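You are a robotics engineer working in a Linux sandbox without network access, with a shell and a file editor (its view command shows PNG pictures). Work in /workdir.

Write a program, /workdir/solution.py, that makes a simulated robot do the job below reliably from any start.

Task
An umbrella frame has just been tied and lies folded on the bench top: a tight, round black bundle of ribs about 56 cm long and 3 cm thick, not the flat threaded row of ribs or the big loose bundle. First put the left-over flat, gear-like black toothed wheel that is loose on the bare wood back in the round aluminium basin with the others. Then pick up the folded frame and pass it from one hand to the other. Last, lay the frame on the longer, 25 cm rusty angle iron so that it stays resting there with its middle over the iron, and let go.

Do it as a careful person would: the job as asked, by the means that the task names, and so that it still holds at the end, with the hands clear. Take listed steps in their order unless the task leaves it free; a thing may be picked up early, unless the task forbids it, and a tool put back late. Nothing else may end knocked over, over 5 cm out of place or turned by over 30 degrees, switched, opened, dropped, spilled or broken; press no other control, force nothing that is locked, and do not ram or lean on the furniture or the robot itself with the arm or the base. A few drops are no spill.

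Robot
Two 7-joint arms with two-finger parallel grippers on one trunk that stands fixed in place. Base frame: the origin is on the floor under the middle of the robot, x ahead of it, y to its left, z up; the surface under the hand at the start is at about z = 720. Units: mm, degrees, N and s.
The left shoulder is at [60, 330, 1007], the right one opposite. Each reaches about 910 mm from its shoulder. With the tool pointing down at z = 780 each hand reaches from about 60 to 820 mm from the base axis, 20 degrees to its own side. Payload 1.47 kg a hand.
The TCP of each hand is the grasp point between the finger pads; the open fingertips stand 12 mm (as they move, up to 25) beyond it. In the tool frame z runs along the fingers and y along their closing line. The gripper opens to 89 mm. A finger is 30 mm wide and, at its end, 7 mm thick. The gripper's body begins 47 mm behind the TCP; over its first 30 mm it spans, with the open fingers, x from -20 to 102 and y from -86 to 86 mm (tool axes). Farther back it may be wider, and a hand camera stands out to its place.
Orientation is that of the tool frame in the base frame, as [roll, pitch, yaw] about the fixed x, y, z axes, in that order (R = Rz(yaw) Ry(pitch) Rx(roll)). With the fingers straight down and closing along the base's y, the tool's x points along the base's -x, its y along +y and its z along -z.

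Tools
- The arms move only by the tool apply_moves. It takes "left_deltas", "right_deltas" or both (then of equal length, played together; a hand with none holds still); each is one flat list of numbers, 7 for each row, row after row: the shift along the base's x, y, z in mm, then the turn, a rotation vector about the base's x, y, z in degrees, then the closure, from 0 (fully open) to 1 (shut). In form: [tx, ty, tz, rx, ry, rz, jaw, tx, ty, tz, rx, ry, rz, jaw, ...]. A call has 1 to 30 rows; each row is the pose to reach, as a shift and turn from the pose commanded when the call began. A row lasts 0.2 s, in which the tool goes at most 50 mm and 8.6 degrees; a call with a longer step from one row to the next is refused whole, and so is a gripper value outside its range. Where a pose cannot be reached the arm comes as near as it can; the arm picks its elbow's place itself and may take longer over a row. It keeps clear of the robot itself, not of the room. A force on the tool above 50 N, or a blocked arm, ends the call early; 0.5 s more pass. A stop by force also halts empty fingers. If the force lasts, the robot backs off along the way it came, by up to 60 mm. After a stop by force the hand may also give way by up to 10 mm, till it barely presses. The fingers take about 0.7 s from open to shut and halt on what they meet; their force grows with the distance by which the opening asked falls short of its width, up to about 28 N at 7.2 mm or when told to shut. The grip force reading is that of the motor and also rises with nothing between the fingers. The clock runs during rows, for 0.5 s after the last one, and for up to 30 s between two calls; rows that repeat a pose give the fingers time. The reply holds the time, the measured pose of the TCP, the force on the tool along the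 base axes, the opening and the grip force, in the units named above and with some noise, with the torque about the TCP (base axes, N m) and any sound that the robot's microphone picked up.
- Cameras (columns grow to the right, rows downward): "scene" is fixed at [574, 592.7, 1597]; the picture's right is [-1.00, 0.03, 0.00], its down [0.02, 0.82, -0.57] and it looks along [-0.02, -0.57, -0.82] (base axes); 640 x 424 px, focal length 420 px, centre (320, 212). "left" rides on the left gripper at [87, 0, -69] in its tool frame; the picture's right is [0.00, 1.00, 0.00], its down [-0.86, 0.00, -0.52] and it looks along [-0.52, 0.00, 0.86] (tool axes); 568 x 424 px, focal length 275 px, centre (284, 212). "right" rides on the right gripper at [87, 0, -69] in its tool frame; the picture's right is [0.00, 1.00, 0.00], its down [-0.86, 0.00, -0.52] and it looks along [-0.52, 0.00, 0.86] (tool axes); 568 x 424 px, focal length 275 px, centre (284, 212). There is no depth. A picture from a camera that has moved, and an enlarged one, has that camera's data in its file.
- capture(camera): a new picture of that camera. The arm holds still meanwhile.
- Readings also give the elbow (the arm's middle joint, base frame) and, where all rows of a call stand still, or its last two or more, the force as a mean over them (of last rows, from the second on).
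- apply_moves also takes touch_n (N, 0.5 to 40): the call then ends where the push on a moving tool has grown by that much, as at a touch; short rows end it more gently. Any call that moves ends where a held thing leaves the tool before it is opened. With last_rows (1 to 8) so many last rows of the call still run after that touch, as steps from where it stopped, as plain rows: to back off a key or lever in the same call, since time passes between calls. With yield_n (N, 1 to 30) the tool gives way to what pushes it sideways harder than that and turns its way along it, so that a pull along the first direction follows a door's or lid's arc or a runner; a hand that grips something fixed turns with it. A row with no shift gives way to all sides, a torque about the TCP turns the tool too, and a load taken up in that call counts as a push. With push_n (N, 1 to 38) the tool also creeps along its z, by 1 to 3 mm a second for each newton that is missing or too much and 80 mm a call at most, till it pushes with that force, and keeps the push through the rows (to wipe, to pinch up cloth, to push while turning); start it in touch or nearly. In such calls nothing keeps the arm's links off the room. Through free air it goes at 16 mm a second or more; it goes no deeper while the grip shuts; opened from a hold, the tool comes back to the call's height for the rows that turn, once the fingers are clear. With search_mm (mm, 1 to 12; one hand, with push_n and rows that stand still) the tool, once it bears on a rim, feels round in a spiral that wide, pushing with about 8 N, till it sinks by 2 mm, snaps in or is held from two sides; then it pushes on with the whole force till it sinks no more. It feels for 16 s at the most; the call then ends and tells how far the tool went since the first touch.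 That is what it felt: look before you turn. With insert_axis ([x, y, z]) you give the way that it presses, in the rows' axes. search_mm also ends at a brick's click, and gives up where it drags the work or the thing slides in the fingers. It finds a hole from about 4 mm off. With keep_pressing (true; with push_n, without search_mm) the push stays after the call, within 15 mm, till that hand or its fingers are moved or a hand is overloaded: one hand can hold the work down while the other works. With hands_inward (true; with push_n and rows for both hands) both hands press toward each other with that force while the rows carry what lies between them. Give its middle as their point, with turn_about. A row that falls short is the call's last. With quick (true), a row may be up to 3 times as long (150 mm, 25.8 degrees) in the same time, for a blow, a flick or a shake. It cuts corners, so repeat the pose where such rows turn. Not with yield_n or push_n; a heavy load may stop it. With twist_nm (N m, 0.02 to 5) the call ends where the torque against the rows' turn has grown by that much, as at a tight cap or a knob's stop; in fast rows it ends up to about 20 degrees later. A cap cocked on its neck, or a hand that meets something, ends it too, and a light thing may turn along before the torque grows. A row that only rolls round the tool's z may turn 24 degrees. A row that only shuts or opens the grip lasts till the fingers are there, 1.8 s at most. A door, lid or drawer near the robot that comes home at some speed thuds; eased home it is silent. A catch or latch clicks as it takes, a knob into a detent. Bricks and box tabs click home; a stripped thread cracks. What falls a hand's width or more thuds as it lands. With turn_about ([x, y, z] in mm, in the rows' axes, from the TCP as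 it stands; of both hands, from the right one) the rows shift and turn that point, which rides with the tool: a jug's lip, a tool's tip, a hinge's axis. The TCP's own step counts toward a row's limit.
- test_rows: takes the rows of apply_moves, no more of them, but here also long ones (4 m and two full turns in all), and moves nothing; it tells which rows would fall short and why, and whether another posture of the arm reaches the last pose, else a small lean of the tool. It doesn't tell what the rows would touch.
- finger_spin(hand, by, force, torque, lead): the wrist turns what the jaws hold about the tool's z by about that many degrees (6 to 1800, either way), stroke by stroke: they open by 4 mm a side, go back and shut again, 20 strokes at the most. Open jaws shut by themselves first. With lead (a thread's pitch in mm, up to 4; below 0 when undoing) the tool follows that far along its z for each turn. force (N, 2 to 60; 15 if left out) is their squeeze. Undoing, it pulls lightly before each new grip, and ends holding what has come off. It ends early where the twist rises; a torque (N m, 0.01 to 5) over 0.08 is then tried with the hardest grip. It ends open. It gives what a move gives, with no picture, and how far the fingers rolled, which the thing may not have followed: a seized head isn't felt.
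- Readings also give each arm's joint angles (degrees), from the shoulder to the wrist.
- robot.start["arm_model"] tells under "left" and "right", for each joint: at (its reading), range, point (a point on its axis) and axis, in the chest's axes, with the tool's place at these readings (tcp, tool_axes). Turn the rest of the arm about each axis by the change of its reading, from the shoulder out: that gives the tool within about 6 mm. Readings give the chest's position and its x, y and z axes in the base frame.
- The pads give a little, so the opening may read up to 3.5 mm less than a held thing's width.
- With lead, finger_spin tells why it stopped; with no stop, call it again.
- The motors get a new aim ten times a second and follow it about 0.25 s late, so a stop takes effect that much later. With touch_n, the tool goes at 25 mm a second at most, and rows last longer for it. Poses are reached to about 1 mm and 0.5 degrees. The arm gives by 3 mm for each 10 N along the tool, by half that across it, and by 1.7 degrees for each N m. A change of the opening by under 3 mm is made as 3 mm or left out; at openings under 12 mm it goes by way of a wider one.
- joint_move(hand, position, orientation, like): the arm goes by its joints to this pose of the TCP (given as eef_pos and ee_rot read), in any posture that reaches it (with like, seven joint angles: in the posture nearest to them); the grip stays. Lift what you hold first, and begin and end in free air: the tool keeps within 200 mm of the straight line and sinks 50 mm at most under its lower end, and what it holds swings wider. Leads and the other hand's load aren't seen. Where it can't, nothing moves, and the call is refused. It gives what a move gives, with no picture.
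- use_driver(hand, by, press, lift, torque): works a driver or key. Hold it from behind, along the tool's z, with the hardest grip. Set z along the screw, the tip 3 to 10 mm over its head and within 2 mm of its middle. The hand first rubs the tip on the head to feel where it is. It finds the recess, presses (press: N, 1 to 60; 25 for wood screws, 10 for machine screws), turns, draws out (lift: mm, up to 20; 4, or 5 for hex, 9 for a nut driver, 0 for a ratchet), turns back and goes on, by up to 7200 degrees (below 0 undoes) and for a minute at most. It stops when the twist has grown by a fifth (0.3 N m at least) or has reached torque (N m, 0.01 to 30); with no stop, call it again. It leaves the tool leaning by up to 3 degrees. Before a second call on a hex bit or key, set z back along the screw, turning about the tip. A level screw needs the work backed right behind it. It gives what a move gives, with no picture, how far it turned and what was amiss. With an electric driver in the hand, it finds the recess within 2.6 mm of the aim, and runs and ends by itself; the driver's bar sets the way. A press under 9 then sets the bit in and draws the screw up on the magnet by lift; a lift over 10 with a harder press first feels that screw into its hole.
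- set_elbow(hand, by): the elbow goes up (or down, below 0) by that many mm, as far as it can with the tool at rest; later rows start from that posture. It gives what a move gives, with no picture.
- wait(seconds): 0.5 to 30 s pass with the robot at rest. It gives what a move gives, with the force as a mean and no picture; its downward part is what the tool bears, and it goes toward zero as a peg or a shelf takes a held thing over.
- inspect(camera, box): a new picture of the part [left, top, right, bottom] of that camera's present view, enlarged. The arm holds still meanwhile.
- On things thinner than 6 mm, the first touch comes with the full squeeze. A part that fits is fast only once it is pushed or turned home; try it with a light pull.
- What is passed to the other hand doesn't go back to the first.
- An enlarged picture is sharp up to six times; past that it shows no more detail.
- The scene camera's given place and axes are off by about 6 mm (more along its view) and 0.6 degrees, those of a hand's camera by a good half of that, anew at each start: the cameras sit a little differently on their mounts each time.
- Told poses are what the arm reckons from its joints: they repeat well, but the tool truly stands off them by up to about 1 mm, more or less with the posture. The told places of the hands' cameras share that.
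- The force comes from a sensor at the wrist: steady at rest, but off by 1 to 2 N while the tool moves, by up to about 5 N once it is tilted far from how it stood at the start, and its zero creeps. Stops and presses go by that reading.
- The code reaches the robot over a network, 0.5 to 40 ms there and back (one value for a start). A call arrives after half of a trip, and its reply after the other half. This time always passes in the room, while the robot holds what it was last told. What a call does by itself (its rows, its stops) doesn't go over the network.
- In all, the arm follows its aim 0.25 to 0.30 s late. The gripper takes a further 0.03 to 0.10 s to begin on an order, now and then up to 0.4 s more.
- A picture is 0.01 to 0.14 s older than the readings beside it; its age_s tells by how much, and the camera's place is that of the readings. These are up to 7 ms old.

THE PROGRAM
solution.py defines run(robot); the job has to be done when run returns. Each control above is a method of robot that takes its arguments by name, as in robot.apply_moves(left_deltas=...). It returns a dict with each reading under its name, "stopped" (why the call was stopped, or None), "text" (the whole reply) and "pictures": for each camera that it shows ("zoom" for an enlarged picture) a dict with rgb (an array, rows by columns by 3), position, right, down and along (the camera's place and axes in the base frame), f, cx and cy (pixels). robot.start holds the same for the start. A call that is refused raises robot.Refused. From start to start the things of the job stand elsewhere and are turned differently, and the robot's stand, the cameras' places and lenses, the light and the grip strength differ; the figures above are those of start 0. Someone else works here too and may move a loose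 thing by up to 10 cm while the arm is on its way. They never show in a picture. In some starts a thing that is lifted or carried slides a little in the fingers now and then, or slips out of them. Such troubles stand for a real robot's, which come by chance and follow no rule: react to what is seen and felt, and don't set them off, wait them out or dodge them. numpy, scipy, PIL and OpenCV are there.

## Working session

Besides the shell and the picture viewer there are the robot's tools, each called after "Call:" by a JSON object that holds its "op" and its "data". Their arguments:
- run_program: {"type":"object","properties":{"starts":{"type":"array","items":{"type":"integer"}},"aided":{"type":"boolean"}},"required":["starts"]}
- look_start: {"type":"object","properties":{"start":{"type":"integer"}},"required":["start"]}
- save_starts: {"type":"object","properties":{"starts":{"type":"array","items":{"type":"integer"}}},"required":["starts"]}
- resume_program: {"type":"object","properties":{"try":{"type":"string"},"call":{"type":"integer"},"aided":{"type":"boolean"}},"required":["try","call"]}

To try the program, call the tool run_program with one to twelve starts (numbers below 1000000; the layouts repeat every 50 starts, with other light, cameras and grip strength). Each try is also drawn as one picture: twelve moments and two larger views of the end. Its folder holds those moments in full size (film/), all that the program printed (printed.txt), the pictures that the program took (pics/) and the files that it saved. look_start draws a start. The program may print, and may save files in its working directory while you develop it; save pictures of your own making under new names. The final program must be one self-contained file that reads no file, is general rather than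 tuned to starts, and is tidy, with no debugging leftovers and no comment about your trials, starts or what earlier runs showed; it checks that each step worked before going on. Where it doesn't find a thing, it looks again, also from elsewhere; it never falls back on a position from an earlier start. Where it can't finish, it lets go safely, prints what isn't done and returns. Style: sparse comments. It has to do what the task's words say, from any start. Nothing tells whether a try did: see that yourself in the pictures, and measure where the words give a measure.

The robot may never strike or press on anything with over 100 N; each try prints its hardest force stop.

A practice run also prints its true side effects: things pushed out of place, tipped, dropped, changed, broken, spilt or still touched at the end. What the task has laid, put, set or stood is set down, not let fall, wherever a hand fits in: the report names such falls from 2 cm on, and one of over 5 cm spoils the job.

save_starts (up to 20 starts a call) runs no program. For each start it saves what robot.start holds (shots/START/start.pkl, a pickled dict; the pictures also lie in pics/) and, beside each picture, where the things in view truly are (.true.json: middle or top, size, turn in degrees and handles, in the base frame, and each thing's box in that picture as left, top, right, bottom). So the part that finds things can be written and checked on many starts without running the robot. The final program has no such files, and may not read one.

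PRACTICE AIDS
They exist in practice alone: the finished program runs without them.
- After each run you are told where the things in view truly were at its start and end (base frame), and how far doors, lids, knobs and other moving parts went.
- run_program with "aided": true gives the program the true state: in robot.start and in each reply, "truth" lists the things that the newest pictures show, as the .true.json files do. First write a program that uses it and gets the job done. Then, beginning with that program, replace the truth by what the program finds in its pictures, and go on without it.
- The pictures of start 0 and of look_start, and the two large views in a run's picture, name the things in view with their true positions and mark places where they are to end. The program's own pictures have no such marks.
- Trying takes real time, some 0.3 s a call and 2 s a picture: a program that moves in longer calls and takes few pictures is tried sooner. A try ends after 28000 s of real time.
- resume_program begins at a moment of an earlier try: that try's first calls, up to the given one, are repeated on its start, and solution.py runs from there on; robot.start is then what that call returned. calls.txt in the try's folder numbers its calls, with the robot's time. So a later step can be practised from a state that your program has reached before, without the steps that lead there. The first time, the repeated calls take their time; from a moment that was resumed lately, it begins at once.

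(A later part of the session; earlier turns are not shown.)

Call:
{"op": "run_program", "data": {"starts": [0,2,4,5,6,8,9,12,13,15,19,25], "aided": true}}

```text
start 0: the program ran to its end; ended at 4 s after 6 calls; force stops 0; side effects: none; picture: runs/006_start0/film.png
truly, at the start (base frame, mm): fallen notch middle [771.0, -120.0, 726.0], turned -131.0 degrees; aluminium basin middle [650.0, 248.0, 750.0], turned -90.0 degrees; folded umbrella frame middle [490.0, -170.0, 733.0], turned -90.0 degrees; angle iron rest middle [675.0, -266.0, 734.0], turned 137.0 degrees; threaded umbrella rib middle [372.0, 171.0, 722.0], turned 95.0 degrees; threaded umbrella rib middle [368.0, 170.0, 722.0], turned 95.0 degrees; threaded umbrella rib middle [377.0, 171.0, 722.0], turned 95.0 degrees; threaded umbrella rib middle [363.0, 170.0, 722.0], turned 95.0 degrees; threaded umbrella rib middle [382.0, 171.0, 722.0], turned 95.0 degrees; threaded umbrella rib middle [358.0, 169.0, 722.0], turned 95.0 degrees; threaded umbrella rib middle [387.0, 172.0, 722.0], turned 95.0 degrees; threaded umbrella rib middle [353.0, 169.0, 722.0], turned 95.0 degrees; stretcher middle [360.0, 314.0, 724.0], turned to -0.0 degrees (shut 0.0, open 165.0); stretcher middle [355.0, 314.0, 724.0], turned to -0.0 degrees (shut 0.0, open 165.0); stretcher middle [365.0, 315.0, 724.0], turned to -0.0 degrees (shut 0.0, open 165.0); stretcher middle [350.0, 313.0, 724.0], turned to -0.0 degrees (shut 0.0, open 165.0)
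truly, at the end (base frame, mm): fallen notch middle [771.0, -120.0, 726.0], turned -131.0 degrees; aluminium basin middle [650.0, 248.0, 750.0], turned -90.0 degrees; folded umbrella frame middle [490.0, -170.0, 733.0], turned -90.0 degrees; angle iron rest middle [675.0, -266.0, 734.0], turned 137.0 degrees; yellow long-shanked nippers middle [475.0, 326.0, 725.0], turned -107.0 degrees; threaded umbrella rib middle [387.0, 172.0, 722.0], turned 95.0 degrees; threaded umbrella rib middle [382.0, 171.0, 722.0], turned 95.0 degrees; threaded umbrella rib middle [377.0, 171.0, 722.0], turned 95.0 degrees; threaded umbrella rib middle [372.0, 171.0, 722.0], turned 95.0 degrees; threaded umbrella rib middle [368.0, 170.0, 722.0], turned 95.0 degrees; threaded umbrella rib middle [363.0, 170.0, 722.0], turned 95.0 degrees; handle of the yellow long-shanked nippers middle [445.0, 331.0, 725.0], turned to 15.0 degrees (shut 0.0, open 15.0); threaded umbrella rib middle [358.0, 169.0, 722.0], turned 95.0 degrees; threaded umbrella rib middle [353.0, 169.0, 722.0], turned 95.0 degrees; stretcher middle [375.0, 315.0, 724.0], turned to -0.0 degrees (shut 0.0, open 165.0); stretcher middle [370.0, 315.0, 724.0], turned to -0.0 degrees (shut 0.0, open 165.0)
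truly, parts that move: stretcher turns from 0 (shut) to 165 (open) degrees: -0 at the start, -0 to -0 on the way, -0 at the end; stretcher turns from 0 (shut) to 165 (open) degrees: -0 at the start, -0 to -0 on the way, -0 at the end; stretcher turns from 0 (shut) to 165 (open) degrees: -0 at the start, -0 to -0 on the way, -0 at the end; stretcher turns from 0 (shut) to 165 (open) degrees: -0 at the start, -0 to -0 on the way, -0 at the end; stretcher turns from 0 (shut) to 165 (open) degrees: -0 at the start, -0 to -0 on the way, -0 at the end; stretcher turns from 0 (shut) to 165 (open) degrees: -0 at the start, -0 to -0 on the way, -0 at the end; handle of the yellow long-shanked nippers turns from 0 (shut) to 15 (open) degrees: 15 at the start, 15 to 15 on the way, 15 at the end; stretcher turns from 0 (shut) to 165 (open) degrees: -0 at the start, -0 to -0 on the way, -0 at the end
None [360.3, 80.0, 1100.1] [359.8, -339.9, 1100.0] []
None [590.1, 149.4, 1050.6] [610.3, -271.1, 1050.3] []

start 2: the program ran to its end; ended at 4 s after 6 calls; force stops 0; side effects: none; picture: runs/006_start2/film.png
truly, at the start (base frame, mm): fallen notch middle [537.0, -46.0, 726.0], turned -7.0 degrees; aluminium basin middle [550.0, 298.0, 750.0], turned -90.0 degrees; folded umbrella frame middle [390.0, -120.0, 733.0], turned -90.0 degrees; angle iron rest middle [715.0, -230.0, 734.0], turned 102.0 degrees; threaded umbrella rib middle [287.0, 222.0, 722.0], turned 95.0 degrees; threaded umbrella rib middle [282.0, 221.0, 722.0], turned 95.0 degrees; threaded umbrella rib middle [277.0, 221.0, 722.0], turned 95.0 degrees; threaded umbrella rib middle [272.0, 221.0, 722.0], turned 95.0 degrees; threaded umbrella rib middle [268.0, 220.0, 722.0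], turned 95.0 degrees; threaded umbrella rib middle [263.0, 220.0, 722.0], turned 95.0 degrees; threaded umbrella rib middle [258.0, 219.0, 722.0], turned 95.0 degrees; threaded umbrella rib middle [253.0, 219.0, 722.0], turned 95.0 degrees; yellow long-shanked nippers middle [375.0, 376.0, 725.0], turned -107.0 degrees; stretcher middle [275.0, 365.0, 724.0], turned to -0.0 degrees (shut 0.0, open 165.0); handle of the yellow long-shanked nippers middle [345.0, 381.0, 725.0], turned to 15.0 degrees (shut 0.0, open 15.0); stretcher middle [270.0, 365.0, 724.0], turned to -0.0 degrees (shut 0.0, open 165.0)
truly, at the end (base frame, mm): fallen notch middle [537.0, -46.0, 726.0], turned -7.0 degrees; aluminium basin middle [550.0, 298.0, 750.0], turned -90.0 degrees; folded umbrella frame middle [390.0, -120.0, 733.0], turned -90.0 degrees; angle iron rest middle [715.0, -230.0, 734.0], turned 102.0 degrees; microfibre cloth middle [882.0, -232.0, 723.0], its own corners [[783.0, -129.0, 725.0], [778.0, -326.0, 723.0], [976.0, -332.0, 723.0], [981.0, -135.0, 724.0]], 100% lying open
truly, parts that move: stretcher turns from 0 (shut) to 165 (open) degrees: -0 at the start, -0 to -0 on the way, -0 at the end; handle of the yellow long-shanked nippers turns from 0 (shut) to 15 (open) degrees: 15 at the start, 15 to 15 on the way, 15 at the end; stretcher turns from 0 (shut) to 165 (open) degrees: -0 at the start, -0 to -0 on the way, -0 at the end
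None [359.8, 79.9, 1100.2] [359.9, -339.8, 1100.0] []
None [589.4, 149.6, 1051.1] [610.1, -270.1, 1049.8] []

start 4: the program ran to its end; ended at 3 s after 6 calls; force stops 0; side effects: none; picture: runs/006_start4/film.png
truly, at the start (base frame, mm): fallen notch middle [587.0, -14.0, 726.0], turned 177.0 degrees; aluminium basin middle [600.0, 248.0, 750.0], turned -90.0 degrees; folded umbrella frame middle [440.0, -170.0, 733.0], turned -90.0 degrees; angle iron rest middle [662.0, -274.0, 734.0], turned 160.0 degrees; threaded umbrella rib middle [337.0, 172.0, 722.0], turned 95.0 degrees; threaded umbrella rib middle [332.0, 171.0, 722.0], turned 95.0 degrees; threaded umbrella rib middle [327.0, 171.0, 722.0], turned 95.0 degrees; threaded umbrella rib middle [322.0, 171.0, 722.0], turned 95.0 degrees; threaded umbrella rib middle [318.0, 170.0, 722.0], turned 95.0 degrees; threaded umbrella rib middle [313.0, 170.0, 722.0], turned 95.0 degrees; threaded umbrella rib middle [308.0, 169.0, 722.0], turned 95.0 degrees; threaded umbrella rib middle [303.0, 169.0, 722.0], turned 95.0 degrees; stretcher middle [325.0, 315.0, 724.0], turned to -0.0 degrees (shut 0.0, open 165.0); stretcher middle [320.0, 315.0, 724.0], turned to -0.0 degrees (shut 0.0, open 165.0); yellow long-shanked nippers middle [425.0, 326.0, 725.0], turned -107.0 degrees; stretcher middle [315.0, 315.0, 724.0], turned to -0.0 degrees (shut 0.0, open 165.0)
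truly, at the end (base frame, mm): fallen notch middle [587.0, -14.0, 726.0], turned 177.0 degrees; aluminium basin middle [600.0, 248.0, 750.0], turned -90.0 degrees; folded umbrella frame middle [440.0, -170.0, 733.0], turned -90.0 degrees; angle iron rest middle [662.0, -274.0, 734.0], turned 160.0 degrees; yellow long-shanked nippers middle [425.0, 326.0, 725.0], turned -107.0 degrees; threaded umbrella rib middle [337.0, 172.0, 722.0], turned 95.0 degrees; threaded umbrella rib middle [332.0, 171.0, 722.0], turned 95.0 degrees; handle of the yellow long-shanked nippers middle [395.0, 331.0, 725.0], turned to 15.0 degrees (shut 0.0, open 15.0); threaded umbrella rib middle [327.0, 171.0, 722.0], turned 95.0 degrees; threaded umbrella rib middle [322.0, 171.0, 722.0], turned 95.0 degrees; threaded umbrella rib middle [318.0, 170.0, 722.0], turned 95.0 degrees; threaded umbrella rib middle [313.0, 170.0, 722.0], turned 95.0 degrees; threaded umbrella rib middle [308.0, 169.0, 722.0], turned 95.0 degrees; threaded umbrella rib middle [303.0, 169.0, 722.0], turned 95.0 degrees
truly, parts that move: stretcher turns from 0 (shut) to 165 (open) degrees: -0 at the start, -0 to -0 on the way, -0 at the end; stretcher turns from 0 (shut) to 165 (open) degrees: -0 at the start, -0 to -0 on the way, -0 at the end; stretcher turns from 0 (shut) to 165 (open) degrees: -0 at the start, -0 to -0 on the way, -0 at the end; stretcher turns from 0 (shut) to 165 (open) degrees: -0 at the start, -0 to -0 on the way, -0 at the end; handle of the yellow long-shanked nippers turns from 0 (shut) to 15 (open) degrees: 15 at the start, 15 to 15 on the way, 15 at the end
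None [360.1, 79.4, 1100.3] [360.1, -340.3, 1099.6] []
None [590.0, 150.2, 1050.1] [609.8, -269.5, 1050.8] []

start 5: the program ran to its end; ended at 6 s after 6 calls; force stops 0; side effects: none; picture: runs/006_start5/film.png
truly, at the start (base frame, mm): fallen notch middle [397.0, 40.0, 726.0], turned -94.0 degrees; aluminium basin middle [600.0, 248.0, 750.0], turned -90.0 degrees; folded umbrella frame middle [440.0, -170.0, 733.0], turned -90.0 degrees; angle iron rest middle [525.0, -173.0, 734.0], turned -86.0 degrees; yellow long-shanked nippers middle [425.0, 326.0, 725.0], turned -107.0 degrees; threaded umbrella rib middle [337.0, 172.0, 722.0], turned 95.0 degrees; threaded umbrella rib middle [332.0, 172.0, 722.0], turned 95.0 degrees; threaded umbrella rib middle [327.0, 171.0, 722.0], turned 95.0 degrees; threaded umbrella rib middle [322.0, 171.0, 722.0], turned 95.0 degrees; threaded umbrella rib middle [317.0, 170.0, 722.0], turned 95.0 degrees; handle of the yellow long-shanked nippers middle [394.0, 331.0, 725.0], turned to 15.0 degrees (shut 0.0, open 15.0); threaded umbrella rib middle [313.0, 170.0, 722.0], turned 95.0 degrees; threaded umbrella rib middle [308.0, 169.0, 722.0], turned 95.0 degrees; threaded umbrella rib middle [303.0, 169.0, 722.0], turned 95.0 degrees; stretcher middle [325.0, 316.0, 724.0], turned to -0.0 degrees (shut 0.0, open 165.0); stretcher middle [320.0, 315.0, 724.0], turned to -0.0 degrees (shut 0.0, open 165.0)
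truly, at the end (base frame, mm): fallen notch middle [397.0, 40.0, 726.0], turned -94.0 degrees; aluminium basin middle [600.0, 248.0, 750.0], turned -90.0 degrees; folded umbrella frame middle [440.0, -170.0, 733.0], turned -90.0 degrees; angle iron rest middle [525.0, -173.0, 734.0], turned -86.0 degrees; yellow long-shanked nippers middle [425.0, 326.0, 725.0], turned -107.0 degrees; threaded umbrella rib middle [337.0, 172.0, 722.0], turned 95.0 degrees; threaded umbrella rib middle [332.0, 172.0, 722.0], turned 95.0 degrees; threaded umbrella rib middle [327.0, 171.0, 722.0], turned 95.0 degrees; handle of the yellow long-shanked nippers middle [394.0, 331.0, 725.0], turned to 15.0 degrees (shut 0.0, open 15.0); threaded umbrella rib middle [322.0, 171.0, 722.0], turned 95.0 degrees; threaded umbrella rib middle [317.0, 170.0, 722.0], turned 95.0 degrees; threaded umbrella rib middle [313.0, 170.0, 722.0], turned 95.0 degrees; threaded umbrella rib middle [308.0, 169.0, 722.0], turned 95.0 degrees; threaded umbrella rib middle [303.0, 169.0, 722.0], turned 95.0 degrees
truly, parts that move: handle of the yellow long-shanked nippers turns from 0 (shut) to 15 (open) degrees: 15 at the start, 15 to 15 on the way, 15 at the end; stretcher turns from 0 (shut) to 165 (open) degrees: -0 at the start, -0 to -0 on the way, -0 at the end; stretcher turns from 0 (shut) to 165 (open) degrees: -0 at the start, -0 to -0 on the way, -0 at the end; stretcher turns from 0 (shut) to 165 (open) degrees: -0 at the start, -0 to -0 on the way, -0 at the end; stretcher turns from 0 (shut) to 165 (open) degrees: -0 at the start, -0 to -0 on the way, -0 at the end
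None [359.5, 80.3, 1100.0] [361.4, -339.2, 1099.7] []
None [590.6, 149.8, 1050.1] [608.5, -270.6, 1050.4] []

start 6: the program ran to its end; ended at 4 s after 6 calls; force stops 0; side effects: none; picture: runs/006_start6/film.png
truly, at the start (base frame, mm): fallen notch middle [484.0, -89.0, 726.0], turned -163.0 degrees; aluminium basin middle [600.0, 248.0, 750.0], turned -90.0 degrees; folded umbrella frame middle [440.0, -170.0, 733.0], turned -90.0 degrees; angle iron rest middle [667.0, -436.0, 734.0], turned 23.0 degrees; threaded umbrella rib middle [337.0, 172.0, 722.0], turned 95.0 degrees; threaded umbrella rib middle [332.0, 172.0, 722.0], turned 95.0 degrees; threaded umbrella rib middle [327.0, 171.0, 722.0], turned 95.0 degrees; threaded umbrella rib middle [322.0, 171.0, 722.0], turned 95.0 degrees; threaded umbrella rib middle [317.0, 170.0, 722.0], turned 95.0 degrees; threaded umbrella rib middle [313.0, 170.0, 722.0], turned 95.0 degrees; threaded umbrella rib middle [308.0, 169.0, 722.0], turned 95.0 degrees; threaded umbrella rib middle [303.0, 169.0, 722.0], turned 95.0 degrees; yellow long-shanked nippers middle [425.0, 326.0, 725.0], turned -107.0 degrees; handle of the yellow long-shanked nippers middle [394.0, 331.0, 725.0], turned to 15.0 degrees (shut 0.0, open 15.0); stretcher middle [325.0, 316.0, 724.0], turned to -0.0 degrees (shut 0.0, open 165.0); stretcher middle [320.0, 315.0, 724.0], turned to -0.0 degrees (shut 0.0, open 165.0)
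truly, at the end (base frame, mm): fallen notch middle [484.0, -89.0, 726.0], turned -163.0 degrees; aluminium basin middle [600.0, 248.0, 750.0], turned -90.0 degrees; folded umbrella frame middle [440.0, -170.0, 733.0], turned -90.0 degrees; angle iron rest middle [667.0, -436.0, 734.0], turned 23.0 degrees; yellow long-shanked nippers middle [425.0, 326.0, 725.0], turned -107.0 degrees; threaded umbrella rib middle [337.0, 172.0, 722.0], turned 95.0 degrees; threaded umbrella rib middle [332.0, 172.0, 722.0], turned 95.0 degrees; threaded umbrella rib middle [327.0, 171.0, 722.0], turned 95.0 degrees; handle of the yellow long-shanked nippers middle [394.0, 331.0, 725.0], turned to 15.0 degrees (shut 0.0, open 15.0); threaded umbrella rib middle [322.0, 171.0, 722.0], turned 95.0 degrees; threaded umbrella rib middle [317.0, 170.0, 722.0], turned 95.0 degrees; threaded umbrella rib middle [313.0, 170.0, 722.0], turned 95.0 degrees; threaded umbrella rib middle [308.0, 169.0, 722.0], turned 95.0 degrees; threaded umbrella rib middle [303.0, 169.0, 722.0], turned 95.0 degrees
truly, parts that move: handle of the yellow long-shanked nippers turns from 0 (shut) to 15 (open) degrees: 15 at the start, 15 to 15 on the way, 15 at the end; stretcher turns from 0 (shut) to 165 (open) degrees: -0 at the start, -0 to -0 on the way, -0 at the end; stretcher turns from 0 (shut) to 165 (open) degrees: -0 at the start, -0 to -0 on the way, -0 at the end; stretcher turns from 0 (shut) to 165 (open) degrees: -0 at the start, -0 to -0 on the way, -0 at the end; stretcher turns from 0 (shut) to 165 (open) degrees: -0 at the start, -0 to -0 on the way, -0 at the end
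None [360.0, 80.2, 1099.1] [360.0, -339.6, 1099.7] []
None [589.3, 149.2, 1051.2] [609.4, -270.9, 1050.0] []

start 8: the program ran to its end; ended at 5 s after 6 calls; force stops 0; side effects: none; picture: runs/006_start8/film.png
truly, at the start (base frame, mm): fallen notch middle [822.0, 105.0, 726.0], turned -81.0 degrees; aluminium basin middle [650.0, 298.0, 750.0], turned -90.0 degrees; folded umbrella frame middle [490.0, -120.0, 733.0], turned -90.0 degrees; angle iron rest middle [642.0, -208.0, 734.0], turned 36.0 degrees; threaded umbrella rib middle [387.0, 222.0, 722.0], turned 95.0 degrees; threaded umbrella rib middle [382.0, 221.0, 722.0], turned 95.0 degrees; threaded umbrella rib middle [377.0, 221.0, 722.0], turned 95.0 degrees; threaded umbrella rib middle [372.0, 221.0, 722.0], turned 95.0 degrees; threaded umbrella rib middle [368.0, 220.0, 722.0], turned 95.0 degrees; threaded umbrella rib middle [363.0, 220.0, 722.0], turned 95.0 degrees; threaded umbrella rib middle [358.0, 219.0, 722.0], turned 95.0 degrees; threaded umbrella rib middle [353.0, 219.0, 722.0], turned 95.0 degrees; stretcher middle [375.0, 365.0, 724.0], turned to -0.0 degrees (shut 0.0, open 165.0); yellow long-shanked nippers middle [475.0, 376.0, 725.0], turned -107.0 degrees; stretcher middle [370.0, 365.0, 724.0], turned to -0.0 degrees (shut 0.0, open 165.0); stretcher middle [365.0, 365.0, 724.0], turned to -0.0 degrees (shut 0.0, open 165.0)
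truly, at the end (base frame, mm): fallen notch middle [822.0, 105.0, 726.0], turned -81.0 degrees; aluminium basin middle [650.0, 298.0, 750.0], turned -90.0 degrees; folded umbrella frame middle [490.0, -120.0, 733.0], turned -90.0 degrees; angle iron rest middle [642.0, -208.0, 734.0], turned 36.0 degrees; threaded umbrella rib middle [387.0, 222.0, 722.0], turned 95.0 degrees; threaded umbrella rib middle [382.0, 221.0, 722.0], turned 95.0 degrees; threaded umbrella rib middle [377.0, 221.0, 722.0], turned 95.0 degrees; threaded umbrella rib middle [372.0, 221.0, 722.0], turned 95.0 degrees; threaded umbrella rib middle [368.0, 220.0, 722.0], turned 95.0 degrees; threaded umbrella rib middle [363.0, 220.0, 722.0], turned 95.0 degrees; yellow long-shanked nippers middle [475.0, 376.0, 725.0], turned -107.0 degrees; threaded umbrella rib middle [358.0, 219.0, 722.0], turned 95.0 degrees; threaded umbrella rib middle [353.0, 219.0, 722.0], turned 95.0 degrees; handle of the yellow long-shanked nippers middle [445.0, 381.0, 725.0], turned to 15.0 degrees (shut 0.0, open 15.0); stretcher middle [375.0, 365.0, 724.0], turned to -0.0 degrees (shut 0.0, open 165.0); stretcher middle [370.0, 365.0, 724.0], turned to -0.0 degrees (shut 0.0, open 165.0)
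truly, parts that move: stretcher turns from 0 (shut) to 165 (open) degrees: -0 at the start, -0 to -0 on the way, -0 at the end; stretcher turns from 0 (shut) to 165 (open) degrees: -0 at the start, -0 to -0 on the way, -0 at the end; stretcher turns from 0 (shut) to 165 (open) degrees: -0 at the start, -0 to -0 on the way, -0 at the end; handle of the yellow long-shanked nippers turns from 0 (shut) to 15 (open) degrees: 15 at the start, 15 to 15 on the way, 15 at the end
None [359.8, 80.3, 1100.2] [359.5, -340.3, 1099.9] []
None [589.5, 149.3, 1050.8] [610.1, -269.8, 1051.0] []

start 9: the program ran to its end; ended at 4 s after 6 calls; force stops 0; side effects: none; picture: runs/006_start9/film.png
truly, at the start (base frame, mm): fallen notch middle [446.0, -203.0, 726.0], turned -112.0 degrees; aluminium basin middle [550.0, 198.0, 750.0], turned -90.0 degrees; folded umbrella frame middle [390.0, -220.0, 733.0], turned -90.0 degrees; angle iron rest middle [600.0, -117.0, 734.0], turned 6.0 degrees; yellow long-shanked nippers middle [375.0, 276.0, 725.0], turned -107.0 degrees; threaded umbrella rib middle [287.0, 122.0, 722.0], turned 95.0 degrees; threaded umbrella rib middle [282.0, 121.0, 722.0], turned 95.0 degrees; threaded umbrella rib middle [277.0, 121.0, 722.0], turned 95.0 degrees; threaded umbrella rib middle [272.0, 121.0, 722.0], turned 95.0 degrees; threaded umbrella rib middle [268.0, 120.0, 722.0], turned 95.0 degrees; threaded umbrella rib middle [263.0, 120.0, 722.0], turned 95.0 degrees; threaded umbrella rib middle [258.0, 119.0, 722.0], turned 95.0 degrees; handle of the yellow long-shanked nippers middle [345.0, 281.0, 725.0], turned to 15.0 degrees (shut 0.0, open 15.0); threaded umbrella rib middle [253.0, 119.0, 722.0], turned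 95.0 degrees; stretcher middle [275.0, 265.0, 724.0], turned to -0.0 degrees (shut 0.0, open 165.0); stretcher middle [270.0, 265.0, 724.0], turned to -0.0 degrees (shut 0.0, open 165.0)
truly, at the end (base frame, mm): fallen notch middle [446.0, -203.0, 726.0], turned -112.0 degrees; aluminium basin middle [550.0, 198.0, 750.0], turned -90.0 degrees; folded umbrella frame middle [390.0, -220.0, 733.0], turned -90.0 degrees; angle iron rest middle [600.0, -117.0, 734.0], turned 6.0 degrees; handle of the yellow long-shanked nippers middle [345.0, 281.0, 725.0], turned to 15.0 degrees (shut 0.0, open 15.0); microfibre cloth middle [882.0, -332.0, 723.0], its own corners [[783.0, -229.0, 725.0], [778.0, -426.0, 723.0], [976.0, -432.0, 723.0], [981.0, -235.0, 724.0]], 100% lying open; grey-green phone middle [705.0, 435.0, 738.0], turned -79.0 degrees; threaded umbrella rib middle [287.0, 122.0, 722.0], turned 95.0 degrees
truly, parts that move: handle of the yellow long-shanked nippers turns from 0 (shut) to 15 (open) degrees: 15 at the start, 15 to 15 on the way, 15 at the end; stretcher turns from 0 (shut) to 165 (open) degrees: -0 at the start, -0 to -0 on the way, -0 at the end; stretcher turns from 0 (shut) to 165 (open) degrees: -0 at the start, -0 to -0 on the way, -0 at the end
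None [359.5, 80.3, 1100.1] [360.0, -339.8, 1100.0] []
None [589.8, 148.9, 1050.7] [610.2, -269.8, 1049.6] []

start 12: the program ran to its end; ended at 5 s after 6 calls; force stops 0; side effects: none; picture: runs/006_start12/film.png
truly, at the start (base frame, mm): fallen notch middle [592.0, -71.0, 726.0], turned -102.0 degrees; aluminium basin middle [600.0, 248.0, 750.0], turned -90.0 degrees; folded umbrella frame middle [440.0, -170.0, 733.0], turned -90.0 degrees; angle iron rest middle [758.0, -141.0, 734.0], turned -99.0 degrees; threaded umbrella rib middle [337.0, 172.0, 722.0], turned 95.0 degrees; threaded umbrella rib middle [332.0, 171.0, 722.0], turned 95.0 degrees; threaded umbrella rib middle [327.0, 171.0, 722.0], turned 95.0 degrees; threaded umbrella rib middle [322.0, 171.0, 722.0], turned 95.0 degrees; threaded umbrella rib middle [318.0, 170.0, 722.0], turned 95.0 degrees; threaded umbrella rib middle [313.0, 170.0, 722.0], turned 95.0 degrees; threaded umbrella rib middle [308.0, 169.0, 722.0], turned 95.0 degrees; threaded umbrella rib middle [303.0, 169.0, 722.0], turned 95.0 degrees; yellow long-shanked nippers middle [425.0, 326.0, 725.0], turned -107.0 degrees; handle of the yellow long-shanked nippers middle [395.0, 331.0, 725.0], turned to 15.0 degrees (shut 0.0, open 15.0); stretcher middle [325.0, 315.0, 724.0], turned to -0.0 degrees (shut 0.0, open 165.0); stretcher middle [320.0, 315.0, 724.0], turned to -0.0 degrees (shut 0.0, open 165.0)
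truly, at the end (base frame, mm): fallen notch middle [592.0, -71.0, 726.0], turned -102.0 degrees; aluminium basin middle [600.0, 248.0, 750.0], turned -90.0 degrees; folded umbrella frame middle [440.0, -170.0, 733.0], turned -90.0 degrees; angle iron rest middle [758.0, -141.0, 734.0], turned -99.0 degrees; yellow long-shanked nippers middle [425.0, 326.0, 725.0], turned -107.0 degrees; threaded umbrella rib middle [337.0, 172.0, 722.0], turned 95.0 degrees; threaded umbrella rib middle [332.0, 171.0, 722.0], turned 95.0 degrees; handle of the yellow long-shanked nippers middle [395.0, 331.0, 725.0], turned to 15.0 degrees (shut 0.0, open 15.0); threaded umbrella rib middle [327.0, 171.0, 722.0], turned 95.0 degrees; threaded umbrella rib middle [322.0, 171.0, 722.0], turned 95.0 degrees; threaded umbrella rib middle [318.0, 170.0, 722.0], turned 95.0 degrees; threaded umbrella rib middle [313.0, 170.0, 722.0], turned 95.0 degrees; threaded umbrella rib middle [308.0, 169.0, 722.0], turned 95.0 degrees; threaded umbrella rib middle [303.0, 169.0, 722.0], turned 95.0 degrees
truly, parts that move: handle of the yellow long-shanked nippers turns from 0 (shut) to 15 (open) degrees: 15 at the start, 15 to 15 on the way, 15 at the end; stretcher turns from 0 (shut) to 165 (open) degrees: -0 at the start, -0 to -0 on the way, -0 at the end; stretcher turns from 0 (shut) to 165 (open) degrees: -0 at the start, -0 to -0 on the way, -0 at the end; stretcher turns from 0 (shut) to 165 (open) degrees: -0 at the start, -0 to -0 on the way, -0 at the end; stretcher turns from 0 (shut) to 165 (open) degrees: -0 at the start, -0 to -0 on the way, -0 at the end
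None [359.9, 80.3, 1100.1] [359.3, -340.0, 1099.8] []
None [589.4, 149.4, 1050.7] [609.5, -270.2, 1050.1] []

start 13: the program ran to its end; ended at 6 s after 6 calls; force stops 0; side effects: none; picture: runs/006_start13/film.png
truly, at the start (base frame, mm): fallen notch middle [645.0, 29.0, 726.0], turned 168.0 degrees; aluminium basin middle [600.0, 298.0, 750.0], turned -90.0 degrees; folded umbrella frame middle [440.0, -120.0, 733.0], turned -90.0 degrees; angle iron rest middle [782.0, -54.0, 734.0], turned -8.0 degrees; threaded umbrella rib middle [337.0, 222.0, 722.0], turned 95.0 degrees; threaded umbrella rib middle [332.0, 221.0, 722.0], turned 95.0 degrees; threaded umbrella rib middle [327.0, 221.0, 722.0], turned 95.0 degrees; threaded umbrella rib middle [322.0, 221.0, 722.0], turned 95.0 degrees; threaded umbrella rib middle [318.0, 220.0, 722.0], turned 95.0 degrees; threaded umbrella rib middle [313.0, 220.0, 722.0], turned 95.0 degrees; threaded umbrella rib middle [308.0, 219.0, 722.0], turned 95.0 degrees; threaded umbrella rib middle [303.0, 219.0, 722.0], turned 95.0 degrees; yellow long-shanked nippers middle [425.0, 376.0, 725.0], turned -107.0 degrees; handle of the yellow long-shanked nippers middle [395.0, 381.0, 725.0], turned to 15.0 degrees (shut 0.0, open 15.0); stretcher middle [325.0, 365.0, 724.0], turned to -0.0 degrees (shut 0.0, open 165.0); stretcher middle [320.0, 365.0, 724.0], turned to -0.0 degrees (shut 0.0, open 165.0)
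truly, at the end (base frame, mm): fallen notch middle [645.0, 29.0, 726.0], turned 168.0 degrees; aluminium basin middle [600.0, 298.0, 750.0], turned -90.0 degrees; folded umbrella frame middle [440.0, -120.0, 733.0], turned -90.0 degrees; angle iron rest middle [782.0, -54.0, 734.0], turned -8.0 degrees; threaded umbrella rib middle [337.0, 222.0, 722.0], turned 95.0 degrees; threaded umbrella rib middle [332.0, 221.0, 722.0], turned 95.0 degrees; threaded umbrella rib middle [327.0, 221.0, 722.0], turned 95.0 degrees; threaded umbrella rib middle [322.0, 221.0, 722.0], turned 95.0 degrees; threaded umbrella rib middle [318.0, 220.0, 722.0], turned 95.0 degrees; threaded umbrella rib middle [313.0, 220.0, 722.0], turned 95.0 degrees; threaded umbrella rib middle [308.0, 219.0, 722.0], turned 95.0 degrees; threaded umbrella rib middle [303.0, 219.0, 722.0], turned 95.0 degrees; handle of the yellow long-shanked nippers middle [395.0, 381.0, 725.0], turned to 15.0 degrees (shut 0.0, open 15.0)
truly, parts that move: handle of the yellow long-shanked nippers turns from 0 (shut) to 15 (open) degrees: 15 at the start, 15 to 15 on the way, 15 at the end; stretcher turns from 0 (shut) to 165 (open) degrees: -0 at the start, -0 to -0 on the way, -0 at the end; stretcher turns from 0 (shut) to 165 (open) degrees: -0 at the start, -0 to -0 on the way, -0 at the end
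None [360.4, 79.6, 1100.1] [359.8, -340.3, 1099.8] []
None [589.0, 149.8, 1050.3] [609.9, -270.8, 1051.1] []

start 15: the program ran to its end; ended at 4 s after 6 calls; force stops 0; side effects: none; picture: runs/006_start15/film.png
truly, at the start (base frame, mm): fallen notch middle [403.0, 189.0, 726.0], turned -51.0 degrees; aluminium basin middle [600.0, 298.0, 750.0], turned -90.0 degrees; folded umbrella frame middle [440.0, -120.0, 733.0], turned -90.0 degrees; angle iron rest middle [663.0, -308.0, 734.0], turned 155.0 degrees; threaded umbrella rib middle [337.0, 222.0, 722.0], turned 95.0 degrees; threaded umbrella rib middle [332.0, 221.0, 722.0], turned 95.0 degrees; threaded umbrella rib middle [327.0, 221.0, 722.0], turned 95.0 degrees; threaded umbrella rib middle [322.0, 221.0, 722.0], turned 95.0 degrees; threaded umbrella rib middle [318.0, 220.0, 722.0], turned 95.0 degrees; threaded umbrella rib middle [313.0, 220.0, 722.0], turned 95.0 degrees; threaded umbrella rib middle [308.0, 219.0, 722.0], turned 95.0 degrees; threaded umbrella rib middle [303.0, 219.0, 722.0], turned 95.0 degrees; yellow long-shanked nippers middle [425.0, 376.0, 725.0], turned -107.0 degrees; handle of the yellow long-shanked nippers middle [395.0, 381.0, 725.0], turned to 15.0 degrees (shut 0.0, open 15.0); stretcher middle [325.0, 365.0, 724.0], turned to -0.0 degrees (shut 0.0, open 165.0); stretcher middle [320.0, 365.0, 724.0], turned to -0.0 degrees (shut 0.0, open 165.0)
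truly, at the end (base frame, mm): fallen notch middle [403.0, 189.0, 726.0], turned -51.0 degrees; aluminium basin middle [600.0, 298.0, 750.0], turned -90.0 degrees; folded umbrella frame middle [440.0, -120.0, 733.0], turned -90.0 degrees; angle iron rest middle [663.0, -308.0, 734.0], turned 155.0 degrees; threaded umbrella rib middle [337.0, 222.0, 722.0], turned 95.0 degrees; yellow long-shanked nippers middle [425.0, 376.0, 725.0], turned -107.0 degrees; threaded umbrella rib middle [332.0, 221.0, 722.0], turned 95.0 degrees; threaded umbrella rib middle [327.0, 221.0, 722.0], turned 95.0 degrees; threaded umbrella rib middle [322.0, 221.0, 722.0], turned 95.0 degrees; threaded umbrella rib middle [318.0, 220.0, 722.0], turned 95.0 degrees; threaded umbrella rib middle [313.0, 220.0, 722.0], turned 95.0 degrees; threaded umbrella rib middle [308.0, 219.0, 722.0], turned 95.0 degrees; threaded umbrella rib middle [303.0, 219.0, 722.0], turned 95.0 degrees; handle of the yellow long-shanked nippers middle [395.0, 381.0, 725.0], turned to 15.0 degrees (shut 0.0, open 15.0)
truly, parts that move: handle of the yellow long-shanked nippers turns from 0 (shut) to 15 (open) degrees: 15 at the start, 15 to 15 on the way, 15 at the end; stretcher turns from 0 (shut) to 165 (open) degrees: -0 at the start, -0 to -0 on the way, -0 at the end; stretcher turns from 0 (shut) to 165 (open) degrees: -0 at the start, -0 to -0 on the way, -0 at the end
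None [360.0, 79.8, 1099.8] [360.0, -339.3, 1099.8] []
None [590.0, 150.3, 1049.4] [610.5, -270.8, 1049.9] []

start 19: the program ran to its end; ended at 5 s after 6 calls; force stops 0; side effects: none; picture: runs/006_start19/film.png
truly, at the start (base frame, mm): fallen notch middle [529.0, -46.0, 726.0], turned -138.0 degrees; aluminium basin middle [550.0, 248.0, 750.0], turned -90.0 degrees; folded umbrella frame middle [390.0, -170.0, 733.0], turned -90.0 degrees; angle iron rest middle [313.0, -248.0, 734.0], turned 99.0 degrees; threaded umbrella rib middle [287.0, 172.0, 722.0], turned 95.0 degrees; threaded umbrella rib middle [282.0, 171.0, 722.0], turned 95.0 degrees; threaded umbrella rib middle [277.0, 171.0, 722.0], turned 95.0 degrees; threaded umbrella rib middle [272.0, 171.0, 722.0], turned 95.0 degrees; threaded umbrella rib middle [268.0, 170.0, 722.0], turned 95.0 degrees; threaded umbrella rib middle [263.0, 170.0, 722.0], turned 95.0 degrees; threaded umbrella rib middle [258.0, 169.0, 722.0], turned 95.0 degrees; threaded umbrella rib middle [253.0, 169.0, 722.0], turned 95.0 degrees; yellow long-shanked nippers middle [375.0, 326.0, 725.0], turned -107.0 degrees; handle of the yellow long-shanked nippers middle [345.0, 331.0, 725.0], turned to 15.0 degrees (shut 0.0, open 15.0); stretcher middle [275.0, 315.0, 724.0], turned to -0.0 degrees (shut 0.0, open 165.0); stretcher middle [270.0, 315.0, 724.0], turned to -0.0 degrees (shut 0.0, open 165.0)
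truly, at the end (base frame, mm): fallen notch middle [529.0, -46.0, 726.0], turned -138.0 degrees; aluminium basin middle [550.0, 248.0, 750.0], turned -90.0 degrees; folded umbrella frame middle [390.0, -170.0, 733.0], turned -90.0 degrees; angle iron rest middle [313.0, -248.0, 734.0], turned 99.0 degrees; microfibre cloth middle [882.0, -282.0, 723.0], its own corners [[783.0, -179.0, 725.0], [778.0, -376.0, 723.0], [976.0, -382.0, 723.0], [981.0, -185.0, 724.0]], 100% lying open; threaded umbrella rib middle [287.0, 172.0, 722.0], turned 95.0 degrees
truly, parts that move: handle of the yellow long-shanked nippers turns from 0 (shut) to 15 (open) degrees: 15 at the start, 15 to 15 on the way, 15 at the end; stretcher turns from 0 (shut) to 165 (open) degrees: -0 at the start, -0 to -0 on the way, -0 at the end; stretcher turns from 0 (shut) to 165 (open) degrees: -0 at the start, -0 to -0 on the way, -0 at the end
None [360.4, 80.1, 1100.0] [359.6, -339.7, 1099.3] []
None [588.8, 149.1, 1050.8] [610.0, -270.3, 1050.5] []

start 25: the program ran to its end; ended at 4 s after 6 calls; force stops 0; side effects: none; picture: runs/006_start25/film.png
truly, at the start (base frame, mm): fallen notch middle [334.0, -45.0, 726.0], turned 65.0 degrees; aluminium basin middle [550.0, 248.0, 750.0], turned -90.0 degrees; folded umbrella frame middle [390.0, -170.0, 733.0], turned -90.0 degrees; angle iron rest middle [656.0, -66.0, 734.0], turned -124.0 degrees; yellow long-shanked nippers middle [375.0, 326.0, 725.0], turned -107.0 degrees; handle of the yellow long-shanked nippers middle [345.0, 331.0, 725.0], turned to 15.0 degrees (shut 0.0, open 15.0); stretcher middle [275.0, 315.0, 724.0], turned to -0.0 degrees (shut 0.0, open 165.0); stretcher middle [270.0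, 315.0, 724.0], turned to -0.0 degrees (shut 0.0, open 165.0); clear rivet box middle [374.0, 464.0, 732.0], turned -98.0 degrees; stretcher middle [265.0, 315.0, 724.0], turned to -0.0 degrees (shut 0.0, open 165.0); stretcher middle [260.0, 314.0, 724.0], turned to -0.0 degrees (shut 0.0, open 165.0); stretcher middle [255.0, 314.0, 724.0], turned to -0.0 degrees (shut 0.0, open 165.0); stretcher middle [250.0, 313.0, 724.0], turned to -0.0 degrees (shut 0.0, open 165.0); threaded umbrella rib middle [287.0, 172.0, 722.0], turned 95.0 degrees; stretcher middle [246.0, 313.0, 724.0], turned to -0.0 degrees (shut 0.0, open 165.0); threaded umbrella rib middle [282.0, 171.0, 722.0], turned 95.0 degrees
truly, at the end (base frame, mm): aluminium basin middle [550.0, 248.0, 750.0], turned -90.0 degrees; folded umbrella frame middle [390.0, -170.0, 733.0], turned -90.0 degrees; angle iron rest middle [656.0, -66.0, 734.0], turned -124.0 degrees; yellow long-shanked nippers middle [375.0, 326.0, 725.0], turned -107.0 degrees; microfibre cloth middle [882.0, -282.0, 723.0], its own corners [[783.0, -179.0, 725.0], [778.0, -376.0, 723.0], [976.0, -382.0, 723.0], [981.0, -185.0, 724.0]], 100% lying open; handle of the yellow long-shanked nippers middle [345.0, 331.0, 725.0], turned to 15.0 degrees (shut 0.0, open 15.0); threaded umbrella rib middle [287.0, 172.0, 722.0], turned 95.0 degrees
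truly, parts that move: handle of the yellow long-shanked nippers turns from 0 (shut) to 15 (open) degrees: 15 at the start, 15 to 15 on the way, 15 at the end; stretcher turns from 0 (shut) to 165 (open) degrees: -0 at the start, -0 to -0 on the way, -0 at the end; stretcher turns from 0 (shut) to 165 (open) degrees: -0 at the start, -0 to -0 on the way, -0 at the end; stretcher turns from 0 (shut) to 165 (open) degrees: -0 at the start, -0 to -0 on the way, -0 at the end; stretcher turns from 0 (shut) to 165 (open) degrees: -0 at the start, -0 to -0 on the way, -0 at the end; stretcher turns from 0 (shut) to 165 (open) degrees: -0 at the start, -0 to -0 on the way, -0 at the end; stretcher turns from 0 (shut) to 165 (open) degrees: -0 at the start, -0 to -0 on the way, -0 at the end; stretcher turns from 0 (shut) to 165 (open) degrees: -0 at the start, -0 to -0 on the way, -0 at the end
None [359.5, 80.1, 1100.4] [360.1, -340.0, 1100.1] []
None [590.5, 150.1, 1049.3] [610.2, -270.1, 1049.8] []
```

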